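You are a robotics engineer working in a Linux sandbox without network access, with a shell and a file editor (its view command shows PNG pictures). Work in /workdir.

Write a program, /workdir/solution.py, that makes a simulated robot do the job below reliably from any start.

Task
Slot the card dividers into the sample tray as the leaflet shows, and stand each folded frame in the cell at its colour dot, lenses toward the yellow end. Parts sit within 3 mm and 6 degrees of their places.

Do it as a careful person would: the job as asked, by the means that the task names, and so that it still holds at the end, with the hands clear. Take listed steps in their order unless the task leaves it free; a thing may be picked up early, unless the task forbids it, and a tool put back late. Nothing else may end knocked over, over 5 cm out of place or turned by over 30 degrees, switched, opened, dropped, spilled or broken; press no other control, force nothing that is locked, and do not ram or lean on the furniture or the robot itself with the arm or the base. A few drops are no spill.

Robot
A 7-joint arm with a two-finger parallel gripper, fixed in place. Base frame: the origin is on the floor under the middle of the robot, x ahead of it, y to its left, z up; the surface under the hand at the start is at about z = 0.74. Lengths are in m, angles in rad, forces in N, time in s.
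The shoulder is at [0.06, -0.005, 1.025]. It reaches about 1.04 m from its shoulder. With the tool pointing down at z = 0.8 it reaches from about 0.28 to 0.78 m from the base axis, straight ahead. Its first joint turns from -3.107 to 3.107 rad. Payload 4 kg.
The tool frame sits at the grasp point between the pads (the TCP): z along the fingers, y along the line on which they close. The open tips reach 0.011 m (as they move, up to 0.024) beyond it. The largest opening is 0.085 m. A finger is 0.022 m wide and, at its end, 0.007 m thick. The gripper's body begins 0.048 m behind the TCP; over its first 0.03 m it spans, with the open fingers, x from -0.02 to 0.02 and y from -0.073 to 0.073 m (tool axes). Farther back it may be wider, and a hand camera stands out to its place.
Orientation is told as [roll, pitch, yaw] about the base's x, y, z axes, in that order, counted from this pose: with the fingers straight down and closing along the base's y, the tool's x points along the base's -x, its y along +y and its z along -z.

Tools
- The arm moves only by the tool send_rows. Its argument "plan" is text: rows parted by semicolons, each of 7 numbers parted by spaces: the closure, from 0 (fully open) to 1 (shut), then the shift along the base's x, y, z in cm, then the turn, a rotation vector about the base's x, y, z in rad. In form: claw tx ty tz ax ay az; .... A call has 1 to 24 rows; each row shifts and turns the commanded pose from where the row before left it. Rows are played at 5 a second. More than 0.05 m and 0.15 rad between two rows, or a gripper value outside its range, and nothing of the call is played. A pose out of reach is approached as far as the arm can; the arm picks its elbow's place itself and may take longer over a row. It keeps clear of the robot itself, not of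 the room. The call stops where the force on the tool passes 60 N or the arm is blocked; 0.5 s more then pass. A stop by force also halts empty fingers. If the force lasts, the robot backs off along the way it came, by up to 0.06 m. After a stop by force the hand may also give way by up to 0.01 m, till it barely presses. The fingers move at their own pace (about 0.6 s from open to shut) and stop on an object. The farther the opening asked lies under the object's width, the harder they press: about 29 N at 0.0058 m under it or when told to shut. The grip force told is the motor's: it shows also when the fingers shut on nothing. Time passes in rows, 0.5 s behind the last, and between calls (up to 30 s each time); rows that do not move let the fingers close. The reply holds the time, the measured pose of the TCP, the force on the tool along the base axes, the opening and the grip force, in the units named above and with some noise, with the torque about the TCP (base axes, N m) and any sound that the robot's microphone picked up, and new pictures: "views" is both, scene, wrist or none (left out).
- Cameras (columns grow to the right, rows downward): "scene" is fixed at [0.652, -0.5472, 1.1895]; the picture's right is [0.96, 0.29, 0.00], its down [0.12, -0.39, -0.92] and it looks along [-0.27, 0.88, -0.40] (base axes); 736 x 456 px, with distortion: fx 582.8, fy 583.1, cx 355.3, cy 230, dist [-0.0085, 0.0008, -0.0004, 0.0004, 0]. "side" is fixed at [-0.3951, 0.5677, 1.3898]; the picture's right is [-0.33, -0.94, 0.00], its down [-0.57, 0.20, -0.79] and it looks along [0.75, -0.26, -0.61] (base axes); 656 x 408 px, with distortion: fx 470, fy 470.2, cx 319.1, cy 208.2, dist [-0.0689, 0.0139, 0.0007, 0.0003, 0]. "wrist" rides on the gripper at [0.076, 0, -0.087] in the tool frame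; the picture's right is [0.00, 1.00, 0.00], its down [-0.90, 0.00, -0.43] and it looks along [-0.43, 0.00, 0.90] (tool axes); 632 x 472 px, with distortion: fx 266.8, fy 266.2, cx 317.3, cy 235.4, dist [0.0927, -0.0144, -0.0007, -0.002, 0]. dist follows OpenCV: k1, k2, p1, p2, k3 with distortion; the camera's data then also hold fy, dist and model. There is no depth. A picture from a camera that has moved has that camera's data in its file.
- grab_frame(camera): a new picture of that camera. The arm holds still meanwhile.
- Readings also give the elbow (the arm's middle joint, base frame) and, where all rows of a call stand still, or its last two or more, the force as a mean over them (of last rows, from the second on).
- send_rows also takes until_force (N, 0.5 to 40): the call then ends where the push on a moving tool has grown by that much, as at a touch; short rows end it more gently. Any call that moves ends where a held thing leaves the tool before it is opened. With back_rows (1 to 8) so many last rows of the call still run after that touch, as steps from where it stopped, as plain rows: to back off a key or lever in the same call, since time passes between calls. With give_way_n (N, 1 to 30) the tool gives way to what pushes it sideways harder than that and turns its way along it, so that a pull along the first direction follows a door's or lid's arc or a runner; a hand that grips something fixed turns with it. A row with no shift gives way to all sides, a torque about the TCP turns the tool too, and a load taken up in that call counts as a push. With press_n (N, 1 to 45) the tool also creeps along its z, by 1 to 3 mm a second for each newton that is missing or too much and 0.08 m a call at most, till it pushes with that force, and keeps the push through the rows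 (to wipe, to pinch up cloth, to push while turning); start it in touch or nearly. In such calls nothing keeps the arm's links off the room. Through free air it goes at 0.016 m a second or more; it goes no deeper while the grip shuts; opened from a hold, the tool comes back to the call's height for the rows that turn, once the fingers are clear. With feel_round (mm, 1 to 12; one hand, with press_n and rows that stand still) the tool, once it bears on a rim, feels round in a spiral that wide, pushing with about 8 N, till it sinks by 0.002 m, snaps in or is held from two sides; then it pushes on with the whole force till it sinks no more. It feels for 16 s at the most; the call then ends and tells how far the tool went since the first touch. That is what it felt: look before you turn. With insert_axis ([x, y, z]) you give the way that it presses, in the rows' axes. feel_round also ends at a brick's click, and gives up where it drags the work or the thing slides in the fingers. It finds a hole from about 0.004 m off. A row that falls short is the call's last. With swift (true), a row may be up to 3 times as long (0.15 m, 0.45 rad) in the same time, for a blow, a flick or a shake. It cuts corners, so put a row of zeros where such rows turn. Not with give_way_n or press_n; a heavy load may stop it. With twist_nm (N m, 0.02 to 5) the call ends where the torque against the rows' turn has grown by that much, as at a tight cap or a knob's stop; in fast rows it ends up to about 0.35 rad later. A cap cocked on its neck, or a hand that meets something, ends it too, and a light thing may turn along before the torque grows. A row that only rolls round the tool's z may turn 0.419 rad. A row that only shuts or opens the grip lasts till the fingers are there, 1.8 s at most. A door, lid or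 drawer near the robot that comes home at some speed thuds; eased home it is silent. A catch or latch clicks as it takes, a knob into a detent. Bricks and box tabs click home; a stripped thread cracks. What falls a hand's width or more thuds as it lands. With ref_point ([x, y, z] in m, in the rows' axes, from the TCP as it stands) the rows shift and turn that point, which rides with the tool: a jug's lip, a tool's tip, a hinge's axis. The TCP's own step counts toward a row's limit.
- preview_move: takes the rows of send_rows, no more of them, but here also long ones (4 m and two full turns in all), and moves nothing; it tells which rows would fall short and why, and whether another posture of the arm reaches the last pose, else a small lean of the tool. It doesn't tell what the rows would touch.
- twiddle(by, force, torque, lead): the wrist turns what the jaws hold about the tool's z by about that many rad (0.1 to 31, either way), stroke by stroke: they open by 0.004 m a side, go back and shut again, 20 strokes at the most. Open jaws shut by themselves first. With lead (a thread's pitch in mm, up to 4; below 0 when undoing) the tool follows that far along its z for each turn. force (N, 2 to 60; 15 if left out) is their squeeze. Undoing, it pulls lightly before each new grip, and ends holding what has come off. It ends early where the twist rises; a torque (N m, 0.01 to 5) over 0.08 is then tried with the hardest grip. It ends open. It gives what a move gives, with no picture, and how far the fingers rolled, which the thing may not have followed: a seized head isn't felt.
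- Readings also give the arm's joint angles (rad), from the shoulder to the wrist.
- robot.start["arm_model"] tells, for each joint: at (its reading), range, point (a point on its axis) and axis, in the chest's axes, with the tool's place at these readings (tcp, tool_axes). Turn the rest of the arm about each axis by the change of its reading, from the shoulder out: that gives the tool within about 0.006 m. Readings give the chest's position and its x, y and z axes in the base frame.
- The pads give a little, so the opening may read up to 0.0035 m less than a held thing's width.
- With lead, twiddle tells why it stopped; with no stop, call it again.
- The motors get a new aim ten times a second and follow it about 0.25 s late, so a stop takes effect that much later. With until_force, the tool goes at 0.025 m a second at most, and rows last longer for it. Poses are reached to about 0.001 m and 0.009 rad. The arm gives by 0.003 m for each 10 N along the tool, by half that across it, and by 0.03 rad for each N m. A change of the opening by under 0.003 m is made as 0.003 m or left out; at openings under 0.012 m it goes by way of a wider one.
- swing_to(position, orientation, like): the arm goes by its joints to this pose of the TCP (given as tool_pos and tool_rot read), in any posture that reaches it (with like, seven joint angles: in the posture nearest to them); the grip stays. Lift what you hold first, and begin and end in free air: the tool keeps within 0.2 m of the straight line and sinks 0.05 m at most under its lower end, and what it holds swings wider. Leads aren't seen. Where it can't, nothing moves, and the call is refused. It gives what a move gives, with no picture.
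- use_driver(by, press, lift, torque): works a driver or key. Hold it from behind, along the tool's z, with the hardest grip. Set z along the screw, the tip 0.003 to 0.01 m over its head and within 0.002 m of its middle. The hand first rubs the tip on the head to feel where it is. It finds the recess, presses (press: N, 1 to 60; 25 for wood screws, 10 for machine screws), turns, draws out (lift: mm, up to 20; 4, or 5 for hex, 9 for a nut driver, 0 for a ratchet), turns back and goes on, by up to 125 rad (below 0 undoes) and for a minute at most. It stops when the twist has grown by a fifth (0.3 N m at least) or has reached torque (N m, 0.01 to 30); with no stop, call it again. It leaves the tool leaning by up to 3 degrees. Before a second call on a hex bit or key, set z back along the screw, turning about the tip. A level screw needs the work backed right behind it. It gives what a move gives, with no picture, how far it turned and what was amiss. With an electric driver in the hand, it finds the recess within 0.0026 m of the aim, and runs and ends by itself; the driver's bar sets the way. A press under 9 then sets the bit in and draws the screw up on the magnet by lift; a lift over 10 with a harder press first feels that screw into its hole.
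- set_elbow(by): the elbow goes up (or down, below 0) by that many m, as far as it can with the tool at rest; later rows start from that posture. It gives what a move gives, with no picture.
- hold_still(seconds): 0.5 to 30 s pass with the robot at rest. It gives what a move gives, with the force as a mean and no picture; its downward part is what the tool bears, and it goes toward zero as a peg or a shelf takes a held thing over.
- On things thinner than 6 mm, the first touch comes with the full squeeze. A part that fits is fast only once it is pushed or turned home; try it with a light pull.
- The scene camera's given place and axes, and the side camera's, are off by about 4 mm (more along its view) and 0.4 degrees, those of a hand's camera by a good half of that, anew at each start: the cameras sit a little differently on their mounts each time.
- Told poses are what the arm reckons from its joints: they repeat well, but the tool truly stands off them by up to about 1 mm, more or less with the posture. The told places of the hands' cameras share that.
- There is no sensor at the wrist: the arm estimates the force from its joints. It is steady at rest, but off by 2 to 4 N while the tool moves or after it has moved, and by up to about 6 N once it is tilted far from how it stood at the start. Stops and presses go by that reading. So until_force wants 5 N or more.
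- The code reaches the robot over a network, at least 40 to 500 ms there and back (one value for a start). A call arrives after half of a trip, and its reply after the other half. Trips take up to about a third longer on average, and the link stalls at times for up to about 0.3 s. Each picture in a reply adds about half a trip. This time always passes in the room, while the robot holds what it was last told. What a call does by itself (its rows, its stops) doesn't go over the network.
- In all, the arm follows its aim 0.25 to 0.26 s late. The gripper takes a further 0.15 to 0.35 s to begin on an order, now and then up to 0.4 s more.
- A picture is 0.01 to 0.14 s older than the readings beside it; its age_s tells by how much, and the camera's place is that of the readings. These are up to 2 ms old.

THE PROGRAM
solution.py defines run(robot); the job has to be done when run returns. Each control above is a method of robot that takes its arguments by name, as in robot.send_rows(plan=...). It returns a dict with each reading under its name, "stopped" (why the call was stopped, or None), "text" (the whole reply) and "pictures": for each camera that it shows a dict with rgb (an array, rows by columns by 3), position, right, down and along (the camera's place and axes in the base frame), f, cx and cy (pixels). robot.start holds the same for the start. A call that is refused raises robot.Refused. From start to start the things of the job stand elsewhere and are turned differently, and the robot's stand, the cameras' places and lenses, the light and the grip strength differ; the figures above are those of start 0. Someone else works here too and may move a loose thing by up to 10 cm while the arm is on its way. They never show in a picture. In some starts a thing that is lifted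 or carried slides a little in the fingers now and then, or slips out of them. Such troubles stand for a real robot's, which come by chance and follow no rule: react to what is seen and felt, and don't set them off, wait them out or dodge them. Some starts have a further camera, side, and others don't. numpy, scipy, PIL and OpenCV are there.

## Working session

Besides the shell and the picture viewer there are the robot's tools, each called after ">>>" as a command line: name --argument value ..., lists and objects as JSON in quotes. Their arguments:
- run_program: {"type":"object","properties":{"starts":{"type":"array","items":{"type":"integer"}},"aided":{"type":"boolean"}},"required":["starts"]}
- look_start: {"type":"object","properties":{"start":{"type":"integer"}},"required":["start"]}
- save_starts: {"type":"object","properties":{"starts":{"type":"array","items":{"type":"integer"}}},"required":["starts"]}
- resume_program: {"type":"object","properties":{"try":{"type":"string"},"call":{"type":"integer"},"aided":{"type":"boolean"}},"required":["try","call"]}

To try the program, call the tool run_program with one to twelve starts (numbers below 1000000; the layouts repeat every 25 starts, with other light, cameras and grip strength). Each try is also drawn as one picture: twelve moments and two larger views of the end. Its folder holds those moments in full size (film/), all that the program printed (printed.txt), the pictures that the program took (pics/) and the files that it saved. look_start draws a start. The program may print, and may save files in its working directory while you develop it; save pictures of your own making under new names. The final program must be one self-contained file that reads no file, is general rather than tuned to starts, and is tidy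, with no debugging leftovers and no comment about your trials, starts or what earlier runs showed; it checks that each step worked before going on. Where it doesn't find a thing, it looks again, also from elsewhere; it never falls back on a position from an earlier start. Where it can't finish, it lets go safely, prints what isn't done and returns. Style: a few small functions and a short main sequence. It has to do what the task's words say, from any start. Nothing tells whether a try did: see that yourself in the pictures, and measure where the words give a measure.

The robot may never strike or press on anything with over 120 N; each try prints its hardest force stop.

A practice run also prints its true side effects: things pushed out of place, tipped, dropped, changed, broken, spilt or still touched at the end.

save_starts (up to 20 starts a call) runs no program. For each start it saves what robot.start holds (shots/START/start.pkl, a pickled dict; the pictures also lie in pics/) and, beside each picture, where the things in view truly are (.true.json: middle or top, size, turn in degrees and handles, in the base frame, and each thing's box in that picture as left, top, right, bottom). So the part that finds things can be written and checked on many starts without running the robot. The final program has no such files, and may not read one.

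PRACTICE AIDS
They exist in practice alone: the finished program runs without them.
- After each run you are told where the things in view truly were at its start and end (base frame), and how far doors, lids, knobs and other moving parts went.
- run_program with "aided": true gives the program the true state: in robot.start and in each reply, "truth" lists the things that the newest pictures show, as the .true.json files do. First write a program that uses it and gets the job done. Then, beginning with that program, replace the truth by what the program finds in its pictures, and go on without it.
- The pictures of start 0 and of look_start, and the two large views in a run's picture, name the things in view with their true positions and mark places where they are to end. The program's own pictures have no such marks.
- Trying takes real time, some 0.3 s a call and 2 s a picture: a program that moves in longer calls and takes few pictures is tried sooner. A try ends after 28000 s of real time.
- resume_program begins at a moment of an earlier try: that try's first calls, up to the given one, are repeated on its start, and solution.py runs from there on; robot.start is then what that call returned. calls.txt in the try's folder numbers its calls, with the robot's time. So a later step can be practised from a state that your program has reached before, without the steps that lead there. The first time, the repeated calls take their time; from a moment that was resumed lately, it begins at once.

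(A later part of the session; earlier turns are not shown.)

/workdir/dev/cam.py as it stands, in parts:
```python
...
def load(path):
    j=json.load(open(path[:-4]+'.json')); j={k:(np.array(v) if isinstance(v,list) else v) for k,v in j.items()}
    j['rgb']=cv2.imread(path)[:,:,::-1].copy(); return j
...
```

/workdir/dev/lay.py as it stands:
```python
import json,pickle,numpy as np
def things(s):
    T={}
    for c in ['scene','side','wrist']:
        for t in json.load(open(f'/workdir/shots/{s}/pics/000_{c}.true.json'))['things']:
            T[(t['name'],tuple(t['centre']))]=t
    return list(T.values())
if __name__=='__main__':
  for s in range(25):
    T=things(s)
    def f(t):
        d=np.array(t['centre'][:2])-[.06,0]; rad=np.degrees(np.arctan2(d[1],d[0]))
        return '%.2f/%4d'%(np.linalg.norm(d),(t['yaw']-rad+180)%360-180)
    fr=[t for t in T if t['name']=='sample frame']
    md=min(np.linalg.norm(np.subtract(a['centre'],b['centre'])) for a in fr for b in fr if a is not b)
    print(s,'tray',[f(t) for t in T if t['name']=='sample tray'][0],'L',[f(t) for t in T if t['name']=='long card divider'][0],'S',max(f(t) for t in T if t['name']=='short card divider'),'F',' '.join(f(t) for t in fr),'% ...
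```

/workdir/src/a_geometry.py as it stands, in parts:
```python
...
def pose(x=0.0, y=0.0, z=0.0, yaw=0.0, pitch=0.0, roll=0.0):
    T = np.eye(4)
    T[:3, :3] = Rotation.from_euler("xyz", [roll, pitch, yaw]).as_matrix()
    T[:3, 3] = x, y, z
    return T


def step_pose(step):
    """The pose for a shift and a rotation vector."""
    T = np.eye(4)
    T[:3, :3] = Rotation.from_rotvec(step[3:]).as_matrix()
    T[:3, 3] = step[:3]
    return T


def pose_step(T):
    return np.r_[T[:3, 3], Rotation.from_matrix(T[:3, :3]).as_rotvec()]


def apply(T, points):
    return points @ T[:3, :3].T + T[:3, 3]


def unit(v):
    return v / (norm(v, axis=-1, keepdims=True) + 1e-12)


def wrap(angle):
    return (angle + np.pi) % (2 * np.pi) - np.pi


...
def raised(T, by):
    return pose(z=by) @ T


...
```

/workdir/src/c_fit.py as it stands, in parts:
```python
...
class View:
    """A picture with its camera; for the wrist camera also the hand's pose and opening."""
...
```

View /workdir/v/m.jpg

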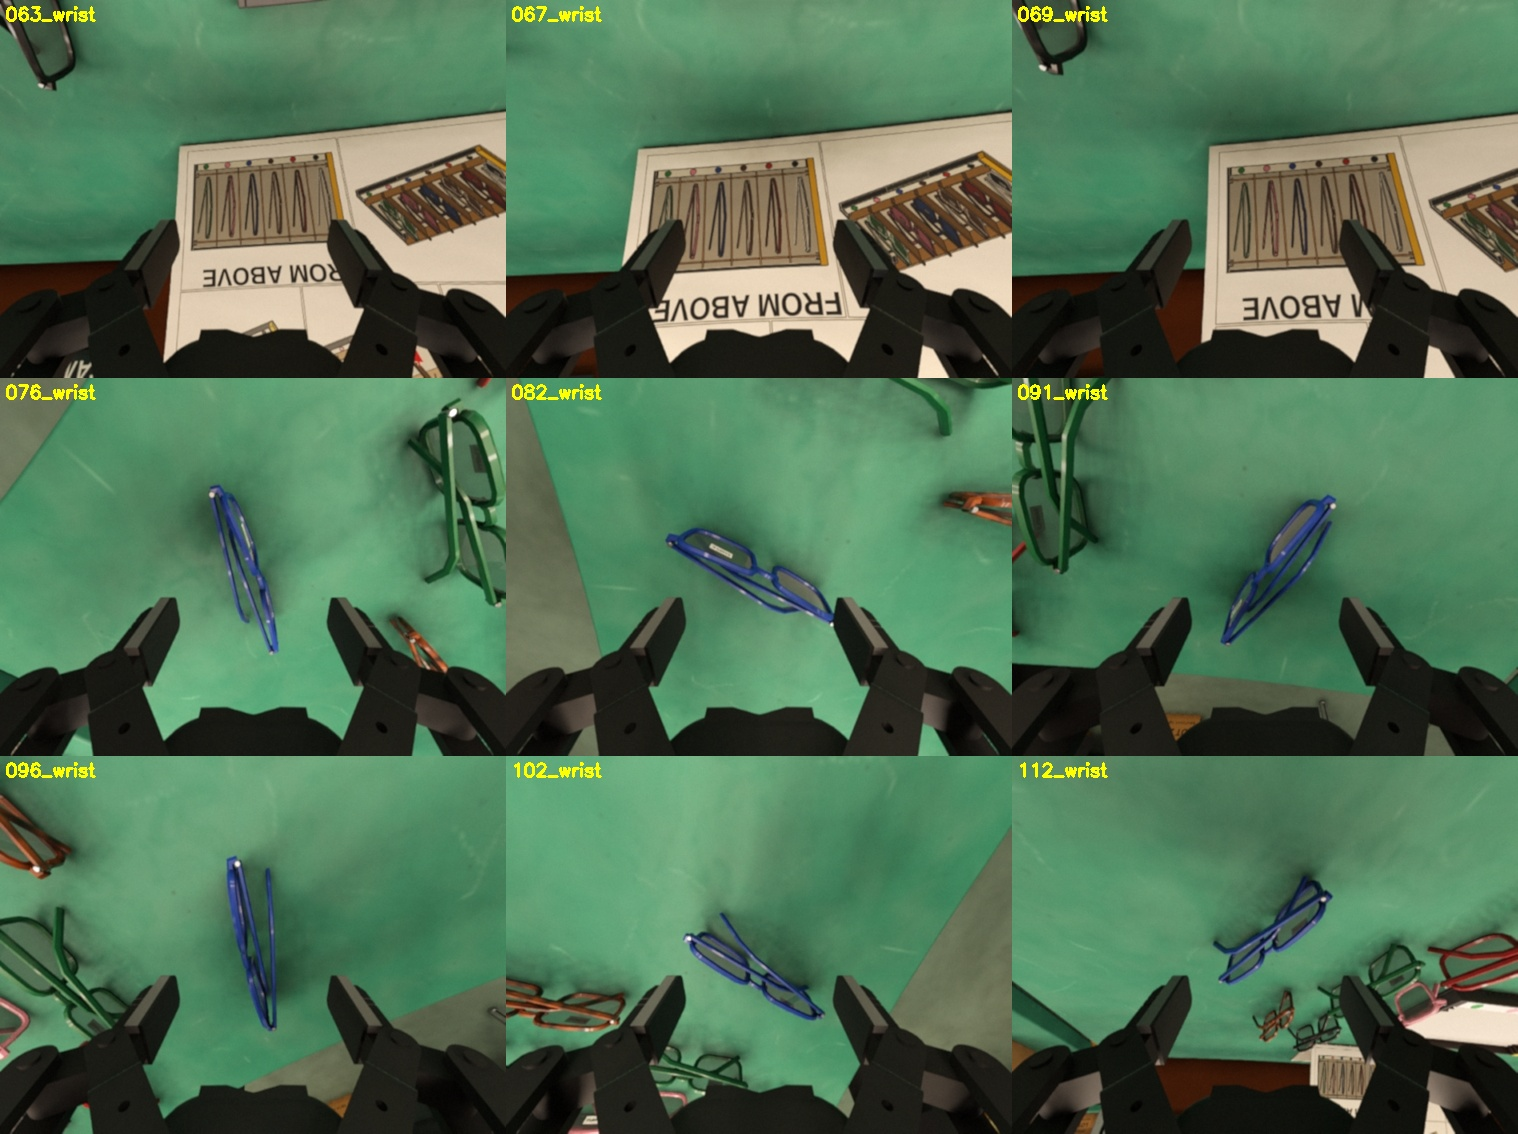

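View /workdir/v/m2.jpg

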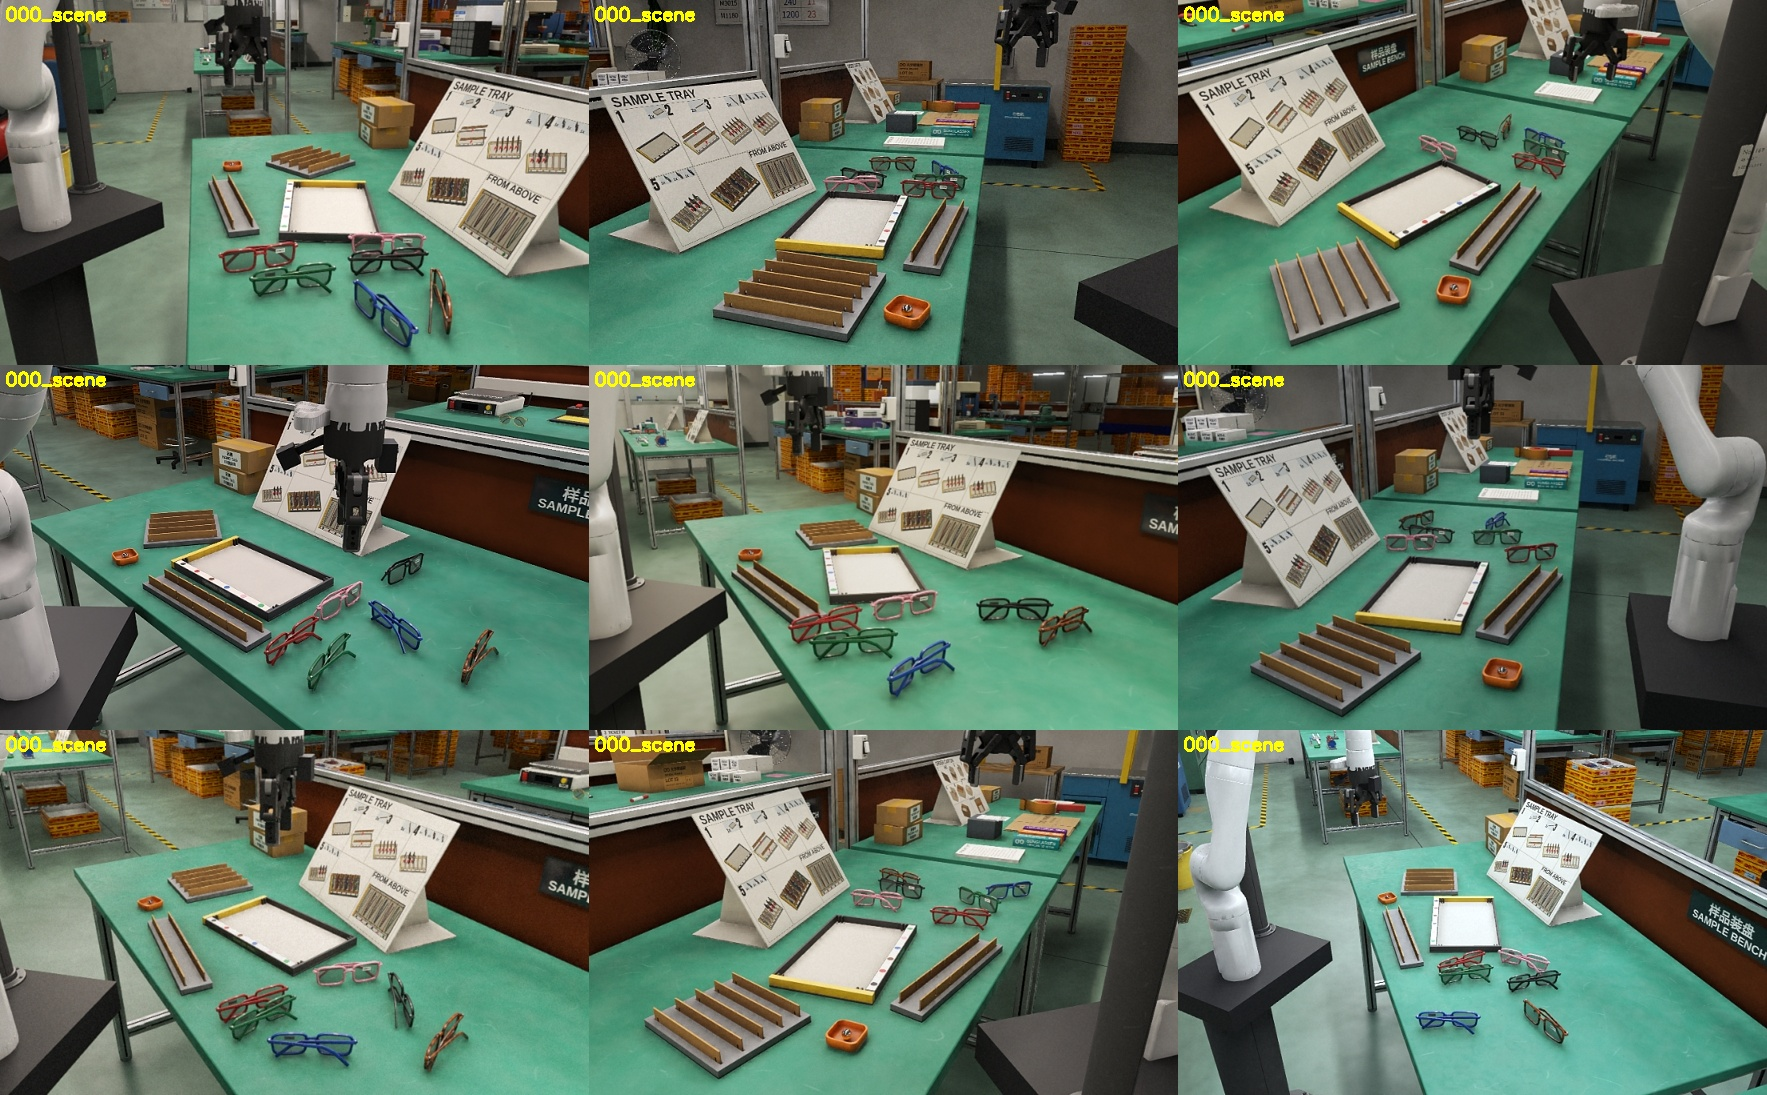

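```bash
cd /workdir; head -c 7000 runs/004_start0/printed.txt; python3 - <<'E'
import pickle
L=pickle.load(open('runs/004_start0/log.pkl','rb'))
print(L[3][2]['text']); print(L[3][2].keys())
for l in L[8:36]: print(l[0],l[2]['tool_pos'],l[2]['tool_rot'],l[2]['joint angles'])
E
```

```text
go [0.416 0.397 0.85 ] err mm [ 0.1 -0.3 -0.2] rot [-0.0015  0.0013 -0.003 ] q [0.641, 0.752, -0.342, 1.459, 0.279, 0.981, 1.353] F [-1.2, -0.9, 0.0] None t 2.4
still err [-0.4 -0.3  0.6] [ 1.  1. -2.] F [-1.0, -1.3, -0.7] 3.1
still err [-0.4 -0.4  0.5] [ 1.  1. -2.] F [-1.0, -1.3, -0.7] 4.0
still err [-0.4 -0.4  0.5] [ 1.  1. -2.] F [-0.9, -1.3, -0.7] 4.8
corr err [-0.2 -0.4 -0.6] [ 1.  1. -2.] F [-1.3, -0.9, 0.0] 5.5
corr err [ 0.7 -0.1  0.1] [ 1.  1. -2.] F [-1.8, -0.2, 0.0] 6.4
corr err [-0.4  0.7  0.3] [-7. -0.  7.] F [-2.0, -0.2, -0.7] 7.2
corr err [ 0.3 -0.2  0.4] [ 3. -8. -2.] F [-1.6, -0.5, -1.0] 8.0
dx err [-0.3 -0.2  0.2] [ 3. -8. -2.] F [-1.6, -0.4, -0.8] 8.8
dx err [ 0.3 -0.2  0. ] [ 3. -8. -2.] F [-1.5, 0.0, -1.4] 9.6
dx err [-0.2 -0.1 -0.1] [ 3. -8. -2.] F [-1.4, 0.0, -1.4] 10.4
dx err [0.5 0.1 0. ] [ 3. -8. -2.] F [-1.8, 0.2, -0.8] 11.2
dx err [-0.1  0.1  0. ] [ 3. -8. -2.] F [-1.8, 0.3, -0.9] 12.0
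dx err [ 0.7 -0.3  0. ] [ 3. -8. -2.] F [-1.7, 0.7, -1.0] 12.8
dx err [ 0.1 -0.3 -0.2] [ 3. -8. -2.] F [-1.6, 0.6, -1.0] 13.6
dx err [0.5 0.  0.1] [ 3. -8. -2.] F [-1.8, 0.4, -0.5] 14.4
-dx err [-0.1 -0.4 -0.2] [ 3. -8. -2.] F [-0.7, 0.3, -0.2] 15.2
-dx err [ 0.5 -0.3  0. ] [ 3. -8. -2.] F [-0.8, 0.3, -0.3] 16.0
-dx err [-0.1 -0.3 -0.2] [ 3. -8. -2.] F [-0.9, 0.1, -0.4] 16.8
-dx err [ 0.5 -0.3 -0.1] [ 3. -8. -2.] F [-0.9, 0.1, -0.4] 17.6
-dx err [-0.3  0.1 -0.2] [ 3. -8. -2.] F [-1.0, -0.1, -0.7] 18.4
-dx err [0.4 0.1 0. ] [ 3. -8. -2.] F [-1.0, -0.1, -0.6] 19.4
dyaw err [ 0.3  0.1 -0.1] [ 3. -8. -4.] F [-1.0, -0.1, -0.7] 20.2
dyaw err [ 0.4  0.1 -0.1] [ 3. -8. -6.] F [-1.1, -0.1, -0.6] 21.0
dyaw err [ 0.3  0.1 -0.1] [ 3. -8. -8.] F [-1.0, -0.1, -0.6] 21.8
dyaw err [ 0.4  0.  -0.1] [ 3. -7. -1.] F [-0.3, 0.2, -0.7] 22.6
dyaw err [ 0.3  0.  -0.1] [ 3. -7. -3.] F [-0.3, 0.2, -0.7] 23.4
dyaw err [ 0.4  0.1 -0.1] [ 3. -7. -5.] F [-0.3, 0.2, -0.8] 24.2
-dyaw err [ 0.4  0.1 -0.1] [ 3. -7. -3.] F [-0.3, 0.2, -0.8] 25.1
-dyaw err [ 0.4  0.  -0.1] [ 3. -7. -1.] F [-0.4, 0.2, -0.8] 25.9
-dyaw err [ 0.3  0.1 -0.1] [ 3. -7.  1.] F [-0.3, 0.2, -0.8] 26.7
-dyaw err [ 0.4  0.  -0.1] [ 3. -7.  3.] F [-0.3, 0.2, -0.7] 27.5
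-dyaw err [ 0.3  0.1 -0.2] [ 3. -7. -4.] F [-0.3, 0.6, -0.8] 28.3
-dyaw err [0.4 0.1 0. ] [ 3. -7. -2.] F [-0.2, 0.6, -0.8] 29.1
dz err [ 0.1  0.  -0.1] [ 3. -7. -2.] F [-0.8, -1.0, 0.3] 29.9
dz err [0.5 0.1 0.2] [ 3. -7. -2.] F [-0.8, -1.6, 0.7] 30.7
dz err [ 0.3  0.3 -0.6] [ 3. -7. -2.] F [-0.7, -1.5, 0.1] 31.5
dz err [ 0.2  0.4 -0.2] [ 3. -7. -2.] F [0.2, -1.4, 0.7] 32.3
dz err [ 0.3  0.1 -0.1] [ 3. -7. -2.] F [-0.8, 0.0, -0.2] 33.1
dz err [-0.3 -0.3 -0.1] [ 3. -7. -2.] F [-0.4, 0.0, -0.5] 33.9
dz err [ 0.1 -0.2 -0.1] [ 3. -7. -2.] F [-1.2, 0.0, -0.1] 34.9
dz err [ 0.4  0.3 -0.2] [ 3. -7. -2.] F [-0.7, -0.2, -0.3] 35.7
big err [-0.1 -0.5 -0.2] [ 4. -2. -2.] F [-0.4, -0.1, 0.0] 36.9
big err [ 0.1 -0.5  0.1] [ 5. -5. -2.] F [-1.4, -1.2, 0.5] 38.2
big err [ 0.7 -0.8 -0.1] [7. 2. 0.] F [0.3, -1.1, -0.2] 39.4
big err [ 0.2 -0.4 -0.6] [ 6. -8.  0.] F [0.5, -0.4, -0.4] 40.7
big err [-0.2 -0.2 -0.4] [ 6.  2. -1.] F [-0.7, 0.0, 0.1] 41.9
big err [-0.4  0.  -0.2] [ 2. -8. -5.] F [-0.3, 0.0, -0.5] 43.1
big err [1.  0.3 0. ] [ 9. -1. -3.] F [-0.4, -1.1, 0.1] 44.3
big err [-0.1 -0.8  0.3] [ 9. -4. -7.] F [0.0, -0.4, 0.3] 45.5
would fall short: row 1 (row 1: joint 4, 6 at its end (1 is at the shoulder); short by 0.235 m and 0.0 rad; no clear posture reaches the last pose from here)
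go [0.416 0.397 0.95 ] err mm [ 0.1  1.3 -0.3] rot [ 0.     -0.0058  0.0072] q [0.485, 0.7, -0.67, 1.314, 0.44, 1.269, 2.52] F [-0.1, -0.5, 0.6] None t 48.2
go [0.6509 0.4302 0.88  ] err mm [ 0.  -0.1 -0.1] rot [-0.0014  0.0014 -0.0027] q [0.368, 1.037, -0.674, 0.913, 0.627, 1.052, 2.997] F [-0.9, -1.3, 0.0] None t 50.2
go [0.6605 0.4417 0.85  ] err mm [-0.7  0.1 -0.3] rot [-0.0028 -0.0013 -0.0035] q [0.394, 1.1, -0.656, 0.867, 0.642, 1.028, 2.998] F [-2.4, -0.2, -1.7] None t 51.3
go [0.6375 0.4609 0.85  ] err mm [ 0.9 -0.6  0.6] rot [-0.0007 -0.0034  0.0004] q [0.428, 1.08, -0.648, 0.909, 0.648, 1.005, 2.944] F [-0.8, 0.3, 0.6] None t 52.3
go [0.6835 0.4224 0.85  ] err mm [-0.6  0.5 -0.4] rot [0.0027 0.0027 0.0035] q [0.347, 1.134, -0.709, 0.812, 0.668, 1.063, 3.058] F [-1.0, -1.7, -0.9] None t 53.5
go [0.5609 0.5252 0.85  ] err mm [ 0.9 -0.2  0. ] rot [-0.0014 -0.0013 -0.0003] q [0.565, 1.049, -0.642, 0.988, 0.7, 0.983, 2.742] F [-0.5, -1.4, 0.7] None t 55.1
go [0.416 0.397 0.95 ] err mm [-1.  -0.3  0.6] rot [ 0.0027 -0.0007  0.0012] q [0.461, 0.709, -0.712, 1.314, 0.459, 1.279, 2.501] F [-0.8, 0.2, 1.0] None t 57.2
go [ 0.611 -0.003  0.9  ] err mm [-0.3  1.4  0.6] rot [0.0026 0.0052 0.003 ] q [-0.323, 0.78, -0.609, 1.312, 0.445, 1.187, 2.913] F [-1.9, 0.0, -1.1] None t 61.0
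go [ 0.611 -0.003  0.815] err mm [-0.1  0.4 -0.9] rot [-0.002  -0.0002 -0.004 ] q [-0.293, 0.878, -0.534, 1.414, 0.492, 0.983, 2.866] F [0.0, -0.4, 0.0] None t 62.2
go [ 0.5811 -0.0055  0.83  ] err mm [ 0.7 -1.   0. ] rot [ 0.0036  0.0003 -0.0002] q [-0.307, 0.607, -0.36, 2.023, 1.014, 0.166, 2.304] F [-0.7, 0.2, -0.9] None t 64.6
go [ 0.611 -0.003  0.815] err mm [ 0.5 -1.   1.4] rot [-0.0019  0.0041  0.0029] q [-0.286, 0.873, -0.513, 1.407, 0.469, 0.988, 2.131] F [-0.1, -0.7, -0.8] None t 67.5
go [0.5876 0.0158 0.83  ] err mm [-0.1  1.1 -0.4] rot [ 0.0001 -0.0027 -0.0023] q [0.232, 0.637, -0.002, 1.88, 0.843, 0.482, 1.497] F [-1.1, 0.4, -1.2] None t 69.1
go [ 0.611 -0.003  0.815] err mm [0.3 1.  0.8] rot [-0.002  -0.0003  0.0017] q [-0.145, 0.822, -0.248, 1.419, 0.227, 0.929, 1.539] F [-0.5, 0.2, 0.5] None t 71.3
go [0.6071 0.0267 0.83  ] err mm [-0.3 -0.8 -2. ] rot [ 0.0073 -0.0018 -0.004 ] q [0.3, 0.829, 0.023, 1.436, 0.504, 1.009, 1.112] F [-0.7, 0.1, 0.2] None t 73.6
go [ 0.611 -0.003  0.815] err mm [-0.4  0.5  0.5] rot [-0.0061  0.0069  0.0035] q [-0.037, 0.808, -0.059, 1.419, 0.061, 0.923, 0.904] F [-0.1, 0.1, -0.6] None t 75.8
go [0.6287 0.0212 0.83  ] err mm [-0.8 -0.  -1. ] rot [-0.0042 -0.0007  0.0025] q [0.005, 0.819, -0.059, 1.34, 0.056, 0.983, 0.866] F [0.2, -1.0, -0.3] None t 76.7
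go [ 0.611 -0.003  0.815] err mm [ 0.9 -0.2  0.7] rot [ 0.0012 -0.0069 -0.0016] q [0.075, 0.799, 0.148, 1.436, -0.138, 0.909, 0.29] F [-1.8, -0.7, 0.4] None t 78.7
go [0.6405 0.0023 0.83  ] err mm [-0.3 -0.  -0.4] rot [-0.0005  0.003  -0.0026] q [0.082, 0.843, 0.154, 1.288, -0.133, 1.025, 0.267] F [-1.1, -0.2, 0.0] None t 79.8
go [ 0.611 -0.003  0.815] err mm [0.5 0.  1. ] rot [-0.0022 -0.0033 -0.003 ] q [0.182, 0.813, 0.335, 1.438, -0.3, 0.937, -0.353] F [-0.8, 1.0, -0.8] None t 81.8
go [ 0.636  -0.0195  0.83  ] err mm [-0.7  0.7 -0.4] rot [-0.0011 -0.0017  0.001 ] q [0.143, 0.841, 0.339, 1.321, -0.291, 1.025, -0.342] F [-0.9, -0.7, 0.4] None t 83.5
go [ 0.611 -0.003  0.815] err mm [-0.7  0.1  0.4] rot [0.0029 0.0007 0.0019] q [0.274, 0.841, 0.513, 1.442, -0.461, 0.981, -0.99] F [0.1, -0.8, 0.1] None t 85.6
go [ 0.6177 -0.0322  0.83  ] err mm [0.9 0.1 0.4] rot [-0.0029 -0.0007  0.0039] q [-0.113, 0.958, 0.337, 1.175, -0.661,time_s: 4.8
tool_pos: [0.4156, 0.3966, 0.8505]
tool_rot: [0.0, 0.002, -0.735]
contact_force: [-0.9, -1.3, -0.7]
mean force: [-0.97, -1.36, -0.73]
torque: [0.3, -0.28, 0.01]
grip_width: 0.0851
grasp_force: 0.1
joint angles: [0.639, 0.75, -0.344, 1.461, 0.279, 0.979, 1.353]
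elbow: [0.293, 0.166, 1.334]
joints allow a turn about the tool's z of: [5.411, -2.269]
chest position: [-0.0, 0.0001, 1.025]
chest axes: [[1.0, 0.0, 0.0], [0.0, 1.0, 0.0], [0.0, 0.0, 1.0]]
dict_keys(['stopped', 'text', 'time_s', 'tool_pos', 'tool_rot', 'contact_force', 'mean force', 'torque', 'grip_width', 'grasp_force', 'joint angles', 'elbow', "joints allow a turn about the tool's z of", 'chest position', 'chest axes', 'truth', 'pictures'])
0.00000 0.05000 0.00000 0.00000 0.00000 0.00000 0.00000 [0.4162, 0.3968, 0.8502] [0.007, -0.004, -0.735] [0.641, 0.747, -0.34, 1.47, 0.284, 0.967, 1.347]
0.00000 0.05000 0.00000 0.00000 0.00000 0.00000 0.00000 [0.4173, 0.3968, 0.85] [0.007, -0.004, -0.735] [0.641, 0.749, -0.34, 1.466, 0.284, 0.969, 1.349]
0.00000 0.05000 0.00000 0.00000 0.00000 0.00000 0.00000 [0.4173, 0.3969, 0.8499] [0.007, -0.004, -0.735] [0.641, 0.749, -0.34, 1.466, 0.284, 0.969, 1.349]
0.00000 0.05000 0.00000 0.00000 0.00000 0.00000 0.00000 [0.4185, 0.3971, 0.85] [0.007, -0.004, -0.735] [0.641, 0.75, -0.34, 1.463, 0.284, 0.97, 1.351]
0.00000 0.05000 0.00000 0.00000 0.00000 0.00000 0.00000 [0.4184, 0.3971, 0.85] [0.007, -0.004, -0.735] [0.641, 0.75, -0.34, 1.463, 0.284, 0.97, 1.351]
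0.00000 0.05000 0.00000 0.00000 0.00000 0.00000 0.00000 [0.4197, 0.3967, 0.85] [0.007, -0.004, -0.735] [0.637, 0.75, -0.34, 1.461, 0.284, 0.97, 1.354]
0.00000 0.05000 0.00000 0.00000 0.00000 0.00000 0.00000 [0.4196, 0.3967, 0.8498] [0.007, -0.004, -0.735] [0.637, 0.75, -0.34, 1.461, 0.284, 0.97, 1.353]
0.00000 0.05000 0.00000 0.00000 0.00000 0.00000 0.00000 [0.4205, 0.397, 0.8501] [0.007, -0.004, -0.735] [0.637, 0.752, -0.34, 1.457, 0.284, 0.974, 1.354]
0.00000 -0.05000 0.00000 0.00000 0.00000 0.00000 0.00000 [0.4194, 0.3966, 0.8498] [0.007, -0.004, -0.735] [0.639, 0.75, -0.34, 1.461, 0.284, 0.97, 1.353]
0.00000 -0.05000 0.00000 0.00000 0.00000 0.00000 0.00000 [0.4195, 0.3967, 0.85] [0.007, -0.004, -0.735] [0.637, 0.75, -0.34, 1.461, 0.284, 0.97, 1.353]
0.00000 -0.05000 0.00000 0.00000 0.00000 0.00000 0.00000 [0.4184, 0.3967, 0.8498] [0.007, -0.004, -0.735] [0.639, 0.749, -0.342, 1.464, 0.284, 0.969, 1.351]
0.00000 -0.05000 0.00000 0.00000 0.00000 0.00000 0.00000 [0.4185, 0.3967, 0.8499] [0.007, -0.004, -0.735] [0.639, 0.749, -0.342, 1.464, 0.284, 0.969, 1.351]
0.00000 -0.05000 0.00000 0.00000 0.00000 0.00000 0.00000 [0.4172, 0.3971, 0.8498] [0.007, -0.004, -0.735] [0.641, 0.749, -0.342, 1.466, 0.284, 0.969, 1.349]
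0.00000 -0.05000 0.00000 0.00000 0.00000 0.00000 0.00000 [0.4174, 0.3971, 0.85] [0.007, -0.004, -0.735] [0.641, 0.749, -0.342, 1.466, 0.284, 0.969, 1.349]
0.00000 0.00000 0.00000 0.00000 0.00000 0.00000 0.00200 [0.4173, 0.3971, 0.8499] [0.007, -0.004, -0.735] [0.641, 0.749, -0.342, 1.466, 0.284, 0.969, 1.349]
0.00000 0.00000 0.00000 0.00000 0.00000 0.00000 0.00200 [0.4174, 0.3971, 0.8499] [0.007, -0.004, -0.735] [0.641, 0.749, -0.342, 1.466, 0.284, 0.969, 1.349]
0.00000 0.00000 0.00000 0.00000 0.00000 0.00000 0.00200 [0.4173, 0.3971, 0.8499] [0.007, -0.004, -0.735] [0.641, 0.749, -0.342, 1.466, 0.284, 0.969, 1.349]
0.00000 0.00000 0.00000 0.00000 0.00000 0.00000 0.00200 [0.4174, 0.397, 0.8499] [0.007, -0.003, -0.726] [0.639, 0.749, -0.344, 1.466, 0.286, 0.969, 1.356]
0.00000 0.00000 0.00000 0.00000 0.00000 0.00000 0.00200 [0.4173, 0.397, 0.8499] [0.007, -0.003, -0.726] [0.639, 0.749, -0.344, 1.466, 0.286, 0.969, 1.356]
0.00000 0.00000 0.00000 0.00000 0.00000 0.00000 0.00200 [0.4174, 0.3971, 0.8499] [0.007, -0.003, -0.726] [0.639, 0.749, -0.344, 1.466, 0.286, 0.969, 1.356]
0.00000 0.00000 0.00000 0.00000 0.00000 0.00000 -0.00200 [0.4174, 0.3971, 0.8499] [0.007, -0.003, -0.726] [0.639, 0.749, -0.344, 1.466, 0.286, 0.969, 1.356]
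0.00000 0.00000 0.00000 0.00000 0.00000 0.00000 -0.00200 [0.4174, 0.397, 0.8499] [0.007, -0.003, -0.726] [0.639, 0.749, -0.344, 1.466, 0.286, 0.969, 1.356]
0.00000 0.00000 0.00000 0.00000 0.00000 0.00000 -0.00200 [0.4173, 0.3971, 0.8499] [0.007, -0.003, -0.726] [0.639, 0.749, -0.344, 1.466, 0.286, 0.969, 1.356]
0.00000 0.00000 0.00000 0.00000 0.00000 0.00000 -0.00200 [0.4174, 0.397, 0.8499] [0.007, -0.003, -0.726] [0.639, 0.749, -0.344, 1.466, 0.286, 0.969, 1.356]
0.00000 0.00000 0.00000 0.00000 0.00000 0.00000 -0.00200 [0.4173, 0.3971, 0.8498] [0.007, -0.003, -0.735] [0.641, 0.749, -0.342, 1.466, 0.284, 0.969, 1.349]
0.00000 0.00000 0.00000 0.00000 0.00000 0.00000 -0.00200 [0.4174, 0.3971, 0.85] [0.007, -0.003, -0.735] [0.641, 0.749, -0.342, 1.466, 0.284, 0.969, 1.349]
0.00000 0.00000 0.00000 -0.50000 0.00000 0.00000 0.00000 [0.4171, 0.397, 0.8449] [0.007, -0.003, -0.735] [0.642, 0.756, -0.34, 1.471, 0.288, 0.958, 1.346]
0.00000 0.00000 0.00000 -0.50000 0.00000 0.00000 0.00000 [0.4175, 0.3971, 0.8402] [0.007, -0.003, -0.735] [0.642, 0.763, -0.339, 1.477, 0.291, 0.946, 1.344]
```

```bash
cd /workdir; python3 - <<'E'
import pickle,json,numpy as np,sys
sys.path.insert(0,'dev')
from lay import things
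for s in range(25):
    S=pickle.load(open(f'shots/{s}/start.pkl','rb'))
    T=things(s)
    print(s,S['chest position'],S['arm_model']['point'][1],S['tool_pos'],S['tool_rot'],S['joint angles'],{t['foot_top_z'][0] for t in T if 'foot_top_z' in t})
E
python3 dev/lay.py
```

```text
0 [-0.0, 0.0001, 1.025] [0.0602, -0.0054, 0.0] [0.4639, 0.1856, 1.0623] [0.0, -0.002, 0.002] [0.042, 0.382, -0.579, 1.396, 0.209, 1.422, 2.524] {0.74, 0.744}
1 [0.0002, 0.0002, 1.0249] [0.0637, -0.0039, 0.0] [0.3485, 0.3, 1.0203] [-0.002, 0.0, 0.0] [0.763, 0.286, -0.052, 1.606, 0.017, 1.251, 2.323] {0.74, 0.744}
2 [-0.0001, -0.0001, 1.0249] [0.0566, -0.0042, 0.0] [0.4318, 0.0735, 1.0548] [0.0, -0.001, 0.0] [-0.675, 0.408, -1.241, 1.609, 0.391, 1.407, 2.536] {0.74, 0.744}
3 [-0.0, 0.0, 1.0248] [0.0621, -0.0049, 0.0] [0.5428, -0.0295, 0.9781] [0.0, -0.002, 0.002] [0.412, 0.539, 0.77, 1.489, -0.384, 1.267, -2.738] {0.74, 0.744}
4 [0.0, 0.0, 1.025] [0.0636, -0.004, 0.0] [0.421, 0.3435, 0.9819] [0.0, 0.0, 0.002] [0.742, 0.499, -0.024, 1.405, 0.012, 1.237, 2.375] {0.74, 0.744}
5 [0.0001, 0.0001, 1.025] [0.0575, -0.0047, 0.0] [0.5431, 0.0183, 0.993] [0.0, 0.0, 0.0] [-0.49, 0.621, -0.92, 1.415, 0.496, 1.346, 2.693] {0.74, 0.744}
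6 [-0.0001, 0.0, 1.0248] [0.0574, -0.0047, 0.0] [0.4961, 0.0554, 0.9796] [0.0, 0.0, 0.0] [-0.503, 0.56, -0.993, 1.595, 0.489, 1.255, 2.566] {0.74, 0.744}
7 [-0.0002, -0.0001, 1.0247] [0.0645, -0.003, 0.0] [0.2935, 0.3541, 1.0192] [0.002, 0.0, 0.0] [0.984, 0.302, 0.0, 1.587, 0.0, 1.253, 2.159] {0.74, 0.744}
8 [-0.0, -0.0, 1.0249] [0.0637, -0.0039, 0.0] [0.3745, 0.3148, 1.0171] [0.0, 0.0, 0.0] [0.75, 0.353, -0.045, 1.52, 0.016, 1.269, 2.344] {0.74, 0.744}
9 [0.0, 0.0, 1.0249] [0.057, -0.0045, 0.0] [0.4485, 0.1034, 1.043] [0.003, -0.002, 0.002] [-0.593, 0.744, -1.616, 1.573, 0.744, 1.597, 2.131] {0.74, 0.744}
10 [0.0001, -0.0001, 1.0248] [0.0645, 0.0029, 0.0] [0.4588, -0.029, 1.0685] [0.0, -0.002, -0.002] [2.147, -0.764, 1.388, 1.566, 0.756, 1.7, 2.435] {0.74, 0.744}
11 [-0.0001, -0.0, 1.0249] [0.0646, -0.0027, 0.0] [0.2702, 0.3718, 0.9889] [0.002, 0.0, 0.002] [1.04, 0.335, -0.017, 1.642, 0.005, 1.164, 2.084] {0.74, 0.744}
12 [0.0001, -0.0, 1.0248] [0.0653, -0.0007, 0.0] [0.1212, 0.4437, 1.0527] [0.001, 0.0, 0.0] [1.44, 0.335, 0.014, 1.428, -0.005, 1.377, 1.716] {0.74, 0.744}
13 [-0.0002, 0.0001, 1.0247] [0.0621, -0.0049, 0.0] [0.4709, 0.2704, 1.0414] [0.0, 0.0, -0.002] [0.401, 0.468, -0.295, 1.285, 0.134, 1.408, 2.452] {0.74, 0.744}
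14 [-0.0002, 0.0001, 1.0246] [0.0654, -0.0003, 0.0] [0.0678, 0.4545, 1.0352] [0.002, 0.002, 0.0] [1.522, 0.363, -0.038, 1.445, 0.012, 1.332, 1.58] {0.74, 0.744}
15 [-0.0001, -0.0001, 1.0248] [0.0652, -0.0012, 0.0] [0.1307, 0.4417, 1.0435] [0.002, 0.0, 0.002] [1.354, 0.342, -0.079, 1.45, 0.026, 1.349, 1.709] {0.74, 0.744}
16 [0.0001, 0.0001, 1.0245] [0.0645, -0.003, 0.0] [0.31, 0.3741, 1.0335] [0.0, -0.002, 0.0] [0.984, 0.351, 0.007, 1.466, 0.0, 1.323, 2.164] {0.74, 0.744}
17 [0.0001, 0.0, 1.0249] [0.0569, -0.0044, 0.0] [0.4585, 0.05, 1.0703] [0.0, 0.0, 0.0] [-0.613, 0.393, -1.072, 1.503, 0.346, 1.449, 2.674] {0.74, 0.744}
18 [0.0001, 0.0, 1.0248] [0.0653, 0.0005, 0.0] [-0.0058, 0.4592, 1.0041] [-0.001, 0.0, 0.002] [1.672, 0.407, -0.054, 1.482, 0.023, 1.255, 1.412] {0.74, 0.744}
19 [-0.0001, 0.0003, 1.0249] [0.0583, -0.0051, 0.0] [0.4206, 0.1426, 1.0402] [0.0, -0.002, 0.002] [-0.319, 0.328, -0.932, 1.625, 0.271, 1.323, 2.489] {0.74, 0.744}
20 [0.0001, 0.0001, 1.0246] [0.0616, -0.0051, 0.0] [0.5408, -0.058, 1.0014] [0.0, 0.0, 0.002] [0.302, 0.501, 0.682, 1.436, -0.318, 1.316, -2.74] {0.74, 0.744}
21 [-0.0001, 0.0001, 1.0247] [0.0652, -0.0013, 0.0] [0.1562, 0.4325, 1.0349] [0.0, 0.0, -0.002] [1.328, 0.335, -0.031, 1.485, 0.01, 1.319, 1.78] {0.74, 0.744}
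22 [0.0002, -0.0, 1.0247] [0.0638, -0.0038, 0.0] [0.3983, 0.364, 1.0007] [0.002, -0.002, 0.0] [0.794, 0.482, -0.04, 1.372, 0.019, 1.286, 2.307] {0.74, 0.744}
23 [-0.0001, 0.0002, 1.0247] [0.065, -0.0021, 0.0] [0.2123, 0.3775, 0.9852] [0.0, 0.0, 0.0] [1.18, 0.295, -0.005, 1.712, 0.002, 1.136, 1.957] {0.74, 0.744}
24 [-0.0001, 0.0, 1.0247] [0.0621, -0.005, 0.0] [0.4626, 0.2851, 0.984] [0.002, 0.0, 0.0] [0.4, 0.513, -0.346, 1.41, 0.176, 1.248, 2.382] {0.74, 0.744}
0 tray 0.53/ -90 L 0.33/-100 S 0.65/ -39 F 0.66/-168 0.39/-163 0.66/-152 0.55/-157 0.53/  26 0.51/-156 0.098
1 tray 0.58/ -99 L 0.36/ -87 S 0.71/  13 F 0.69/-154 0.48/  40 0.78/ 106 0.71/ -34 0.68/  10 0.56/-137 0.065
2 tray 0.64/ -80 L 0.43/ -88 S 0.68/ -29 F 0.77/-168 0.58/-150 0.82/  55 0.67/ 169 0.75/  39 0.61/-137 0.072
3 tray 0.57/-100 L 0.36/ -82 S 0.67/ -62 F 0.72/  27 0.50/  41 0.75/ -34 0.63/-151 0.72/  10 0.57/-146 0.072
4 tray 0.51/ -91 L 0.28/ -81 S 0.64/ -13 F 0.62/-155 0.43/-131 0.73/ 179 0.66/-120 0.59/-158 0.49/-147 0.067
5 tray 0.47/ -90 L 0.29/ -82 S 0.66/ -68 F 0.74/  15 0.42/-142 0.71/-130 0.61/ 106 0.55/  23 0.47/-125 0.079
6 tray 0.50/ -81 L 0.28/ -78 S 0.57/ -24 F 0.56/-141 0.47/  24 0.86/ -41 0.65/-110 0.66/   3 0.61/  36 0.072
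7 tray 0.53/-112 L 0.28/ -83 S 0.72/ -41 F 0.71/ 178 0.39/-143 0.78/-141 0.55/-116 0.53/  18 0.44/-155 0.084
8 tray 0.57/ -77 L 0.36/ -69 S 0.63/ -30 F 0.79/-156 0.54/  38 0.82/ -16 0.73/  47 0.68/-126 0.65/-178 0.106
9 tray 0.50/ -92 L 0.27/ -95 S 0.67/ -31 F 0.60/  70 0.41/-155 0.68/-131 0.53/  17 0.57/-161 0.45/  50 0.086
10 tray 0.50/ -84 L 0.29/ -99 S 0.66/ -48 F 0.69/-155 0.42/-110 0.82/ -83 0.67/ 124 0.68/-140 0.56/-121 0.083
11 tray 0.57/ -98 L 0.35/ -91 S 0.64/ -36 F 0.69/  44 0.49/-134 0.85/ 166 0.63/-153 0.62/  23 0.56/  55 0.076
12 tray 0.57/ -92 L 0.34/ -91 S 0.64/ -36 F 0.68/  26 0.49/-169 0.76/-158 0.71/-128 0.65/  -6 0.54/ -37 0.089
13 tray 0.59/ -88 L 0.37/-117 S 0.77/ -44 F 0.68/  85 0.42/-163 0.71/-128 0.51/-179 0.62/  -5 0.44/-146 0.043
14 tray 0.61/-114 L 0.36/-109 S 0.74/ -51 F 0.62/-155 0.44/-177 0.79/ 104 0.54/  11 0.69/-137 0.47/-163 0.090
15 tray 0.53/ -86 L 0.33/ -99 S 0.69/ -50 F 0.61/  16 0.47/-161 0.76/  81 0.61/ -73 0.72/  74 0.52/-149 0.079
16 tray 0.54/ -99 L 0.35/ -87 S 0.63/ -10 F 0.65/-160 0.47/-146 0.69/ 173 0.60/ 103 0.67/ 178 0.50/  72 0.121
17 tray 0.52/ -76 L 0.29/ -89 S 0.67/ -40 F 0.71/-147 0.47/  53 0.78/  28 0.61/ -77 0.67/  39 0.56/-157 0.087
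18 tray 0.55/ -98 L 0.35/-102 S 0.73/ -55 F 0.77/-172 0.44/  17 0.67/ 107 0.65/  -1 0.64/   0 0.55/   9 0.113
19 tray 0.70/ -95 L 0.48/ -77 S 0.70/ -30 F 0.75/-146 0.60/  27 0.84/ -33 0.69/ -34 0.76/  17 0.63/  55 0.076
20 tray 0.59/ -73 L 0.32/ -79 S 0.61/  18 F 0.70/-140 0.51/-155 0.84/-164 0.75/ -98 0.77/  23 0.57/-129 0.065
21 tray 0.61/-113 L 0.40/ -97 S 0.75/ -51 F 0.73/-160 0.55/-152 0.76/ -40 0.57/-158 0.71/ 153 0.57/-161 0.049
22 tray 0.50/ -93 L 0.32/-108 S 0.64/ -20 F 0.57/  33 0.38/-146 0.77/  15 0.65/  96 0.59/  19 0.47/ 165 0.092
23 tray 0.64/ -87 L 0.41/-102 S 0.72/ -24 F 0.81/ -42 0.47/-163 0.77/  20 0.59/ -90 0.65/  30 0.48/-158 0.062
24 tray 0.57/-111 L 0.34/ -84 S 0.75/ -28 F 0.65/-167 0.46/-155 0.65/ 113 0.60/  58 0.64/  15 0.51/-160 0.050
```

```bash
cd /workdir; cat > src/e_arm.py <<'E'


# ---------------------------------------------------------------- the arm

SHOULDER = np.array([0.06, 0.0, 1.025])
WRIST = np.array([0, 0, 0.3095])    # the wrist's centre in the hand frame
REACH = 0.72                        # from the shoulder to the wrist
STROKE = 85.1 * MM


def polar(T):
    """A hand pose as azimuth, radius, height, the wrist's turn from its middle, pitch and roll."""
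    x, y, z = T[:3, 3] - [*SHOULDER[:2], 0]
    roll, pitch, yaw = Rotation.from_matrix(T[:3, :3]).as_euler("xyz")
    wrist = apply(T, WRIST) - SHOULDER
    azimuth = np.arctan2(y, x)
    aside = wrap(np.arctan2(wrist[1], wrist[0]) - azimuth)
    return np.array([azimuth, np.hypot(x, y), z, wrap(yaw - azimuth - aside + np.pi) + aside, pitch, roll])


def from_polar(azimuth, radius, z, turn, pitch=0.0, roll=0.0):
    x, y = SHOULDER[:2] + radius * np.array([np.cos(azimuth), np.sin(azimuth)])
    return pose(x, y, z, azimuth + turn - np.pi, pitch, roll)


def stretch(T):
    return norm(apply(T, WRIST) - SHOULDER)


def apart(A, B):
    """The distance and the angle between two poses."""
    step = pose_step(inv(A) @ B)
    return norm(step[:3]), norm(step[3:])


class Arm:
    """Moves the hand, and keeps the commanded pose, the newest readings and the camera's mount."""

    def __init__(self, robot):
        self.robot, self.readings = robot, robot.start
        self.aim, self.claw, self.mount = self.hand, 0.0, MOUNT

    @property
    def hand(self):
        roll, pitch, yaw = self.readings["tool_rot"]
        return pose(*self.readings["tool_pos"], yaw, pitch, roll)

    @property
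    def width(self):
        return self.readings["grip_width"]

    def play(self, poses, **options):
        """Plays one row for each pose; tells whether the last one was reached."""
        for first in range(0, len(poses), 24):
            rows = []
            for T in poses[first:first + 24]:
                turn = Rotation.from_matrix(T[:3, :3] @ self.aim[:3, :3].T).as_rotvec()
                rows.append(" ".join(f"{v:.5f}" for v in (self.claw, *100 * (T - self.aim)[:3, 3], *turn)))
                self.aim = T
            self.readings = self.robot.send_rows(plan="; ".join(rows), **options)
            distance, angle = apart(self.aim, self.hand)
            if self.readings["stopped"] or distance > 5 * MM or angle > 0.04:
                self.aim = self.hand
                return False
        return True

    def line(self, T, step=0.03, **options):
        """Moves straight to a pose."""
        distance, angle = apart(self.aim, T)
        whole, count = pose_step(inv(self.aim) @ T), int(max(distance / step, angle / 0.12)) + 1
        return self.play([self.aim @ step_pose(whole * (k + 1) / count) for k in range(count)], **options)

    def arc(self, *stops):
        """Moves round the shoulder through the poses, turning the wrist the way that its joint allows."""
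        poses, start = [], polar(self.aim)
        for end in map(polar, stops):
            change = abs(end - start)
            length = norm([change[0] * max(start[1], end[1]), change[1], change[2]])
            count = int(max(length / 0.04, (change[0] + change[3:].sum()) / 0.14)) + 1
            poses += [from_polar(*p) for p in np.linspace(start, end, count + 1)[1:]]
            start = end
        return self.play(poses)

    def swing(self, T):
        """Goes to a pose by the joints, into the posture with the elbow up."""
        azimuth, _, _, turn, _, _ = polar(T)
        self.readings = self.robot.swing_to(
            position=T[:3, 3].tolist(), orientation=Rotation.from_matrix(T[:3, :3]).as_euler("xyz").tolist(),
            like=[azimuth, 0.5, 0, 1.3, 0, 1.3, turn])
        self.aim = self.hand

    def open_to(self, width):
        self.claw = 1 - width / STROKE
        self.play([self.aim])

    def look(self):
        return View(self.robot.grab_frame(camera="wrist")["pictures"]["wrist"], self.mount, self.width)
E
cat > dev/build.py <<'E'
import sys,glob
parts=sorted(glob.glob('/workdir/src/[a-y]_*.py'))
extra=sys.argv[1:] or ['/workdir/src/z_main.py']
open('/workdir/solution.py','w').write(''.join(open(f).read() for f in parts+extra))
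E
cat > dev/gather.py <<'E'

import pickle
def run(robot):
    arm=Arm(robot); log=[]; truth={}
    def note(r):
        for t in r.get('truth',[]) if isinstance(r.get('truth',[]),list) else r['truth']['things']:
            if 'centre' in t and 'size' in t:
                for k in list(truth):
                    if k[0]==t['name'] and norm(np.subtract(k[1],t['centre']))<.012: del truth[k]
                truth[(t['name'],tuple(t['centre']))]=t
    def shot(tag):
        r=robot.grab_frame(camera='wrist'); note(r)
        p=dict(r['pictures']['wrist']); p['rgb']=cv2.imencode('.png',p['rgb'])[1]
        log.append(dict(tag=tag,pic=p,width=arm.width,truth=r['truth'],q=arm.readings['joint angles']))
    def go(*T):
        ok=arm.arc(*T)
        if not ok: print('short',np.round(polar(T[-1]),2),arm.readings['text'][:200])
    note(robot.start)
    a,r,z,t,_,_=polar(arm.hand)
    arm.line(raised(arm.hand,1.08-z))
    print('q0',arm.readings['joint angles'])
    try: arm.swing(from_polar(a,.5,1.08,np.pi/2))
    except robot.Refused as e: print('refused',e)
    print('q1',arm.readings['joint angles'],arm.readings['time_s'],arm.readings['stopped'])
    for az in np.radians(np.arange(-40,105,18)):
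        go(from_polar(az,.55,1.08,np.pi/2)); shot('survey')
    def P(t): return pose(*t['centre'][:2],TABLE,np.radians(t['yaw']))
    def get(n): return [t for t in truth.values() if t['name']==n]
    tray=P(get('sample tray')[0])
    for yaw,x,y,z,w in ((np.pi,0,-.02,.21,STROKE),(-np.pi/2,0,-.04,.19,.035),(0,0,-.02,.21,.02),(0,-.06,-.04,.10,.02)):
        T=tray@pose(x,y,z,yaw)
        while stretch(T)>REACH: T=T.copy(); T[:2,3]-=.01*unit(T[:2,3]-SHOULDER[:2])
        go(T); arm.open_to(w); shot('tray')
    go(raised(arm.aim,.05)); arm.open_to(0); shot('shut')
    pickle.dump(dict(log=log,truth=list(truth.values())),open('log.pkl','wb'))
    print('end',arm.readings['time_s'],arm.readings['joint angles'])
E
python3 dev/build.py dev/gather.py; python3 -c "
import pickle
L=pickle.load(open('runs/004_start0/log.pkl','rb'))
print([str(l[2]['truth'])[:600] for l in L if l[0]=='grab'][0])"
```

```text
[{'name': 'sample tray', 'centre': [0.416, 0.397, 0.75], 'size': [0.312, 0.192, 0.02], 'yaw': -42.0, 'tilt': 0, 'foot_top_z': [0.74, 0.76]}, {'name': 'long card divider', 'centre': [0.225, 0.283, 0.758], 'size': [0.294, 0.002, 0.028], 'yaw': -41.0, 'tilt': 0, 'foot_top_z': [0.744, 0.772]}, {'name': 'long card divider', 'centre': [0.25, 0.312, 0.758], 'size': [0.294, 0.002, 0.028], 'yaw': -41.0, 'tilt': 0, 'foot_top_z': [0.744, 0.772]}, {'name': 'short card divider', 'centre': [0.121, 0.648, 0.758], 'size': [0.168, 0.002, 0.028], 'yaw': 45.0, 'tilt': 0, 'foot_top_z': [0.744, 0.772]}, {'name': '
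```

>>> run_program --starts '[10]' --aided true

```text
start 10: the program ran to its end; ended at 59 s after 36 calls; force stops 0; side effects: none; picture: runs/005_start10/film.png
truly, at the start (base frame, m): sample tray middle [0.556, -0.029, 0.75], turned -88.0 degrees; long card divider middle [0.345, -0.019, 0.758], turned -103.0 degrees; long card divider middle [0.382, -0.028, 0.758], turned -103.0 degrees; short card divider middle [0.638, 0.326, 0.758], turned -19.0 degrees; short card divider middle [0.627, 0.292, 0.758], turned -19.0 degrees; short card divider middle [0.615, 0.258, 0.758], turned -19.0 degrees; short card divider middle [0.603, 0.224, 0.758], turned -19.0 degrees; short card divider middle [0.592, 0.19, 0.758], turned -19.0 degrees; sample frame middle [0.655, -0.351, 0.761], turned 174.0 degrees; sample frame middle [0.378, -0.268, 0.761], turned -151.0 degrees; sample frame middle [0.731, -0.471, 0.761], turned -119.0 degrees; sample frame middle [0.506, -0.496, 0.761], turned 76.0 degrees; sample frame middle [0.684, -0.273, 0.761], turned -164.0 degrees; sample frame middle [0.479, -0.37, 0.761], turned -163.0 degrees; long divider holder middle [0.364, -0.024, 0.746], turned -103.0 degrees; right temple middle [0.377, -0.274, 0.766], turned to 0.0 degrees (shut 0.0, open 90.0)
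truly, at the end (base frame, m): sample tray middle [0.556, -0.029, 0.75], turned -88.0 degrees; long card divider middle [0.345, -0.019, 0.758], turned -103.0 degrees; long card divider middle [0.382, -0.028, 0.758], turned -103.0 degrees; short card divider middle [0.638, 0.326, 0.758], turned -19.0 degrees; short card divider middle [0.627, 0.292, 0.758], turned -19.0 degrees; short card divider middle [0.615, 0.258, 0.758], turned -19.0 degrees; short card divider middle [0.603, 0.224, 0.758], turned -19.0 degrees; short card divider middle [0.592, 0.19, 0.758], turned -19.0 degrees; sample frame middle [0.655, -0.351, 0.761], turned 174.0 degrees; sample frame middle [0.378, -0.268, 0.761], turned -151.0 degrees; sample frame middle [0.731, -0.471, 0.761], turned -119.0 degrees; sample frame middle [0.506, -0.496, 0.761], turned 76.0 degrees; sample frame middle [0.684, -0.273, 0.761], turned -164.0 degrees; sample frame middle [0.479, -0.37, 0.761], turned -163.0 degrees; long divider holder middle [0.364, -0.024, 0.746], turned -103.0 degrees; steel test ball middle [0.365, 0.233, 0.752], turned -96.0 degrees
truly, parts that move: right temple turns from 0 (shut) to 90 (open) degrees: 0 at the start, 0 to 0 on the way, 0 at the end; left temple turns from 8 (shut) to 90 (open) degrees: 8 at the start, 8 to 8 on the way, 8 at the end
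q0 [2.149, -0.752, 1.379, 1.534, 0.747, 1.726, 2.445]
q1 [-0.072, 0.456, 0.007, 1.157, -0.003, 1.527, 1.58] 7.6 None
end 58.2 [0.058, 0.511, -0.01, 1.717, 0.01, 0.915, 1.531]
```

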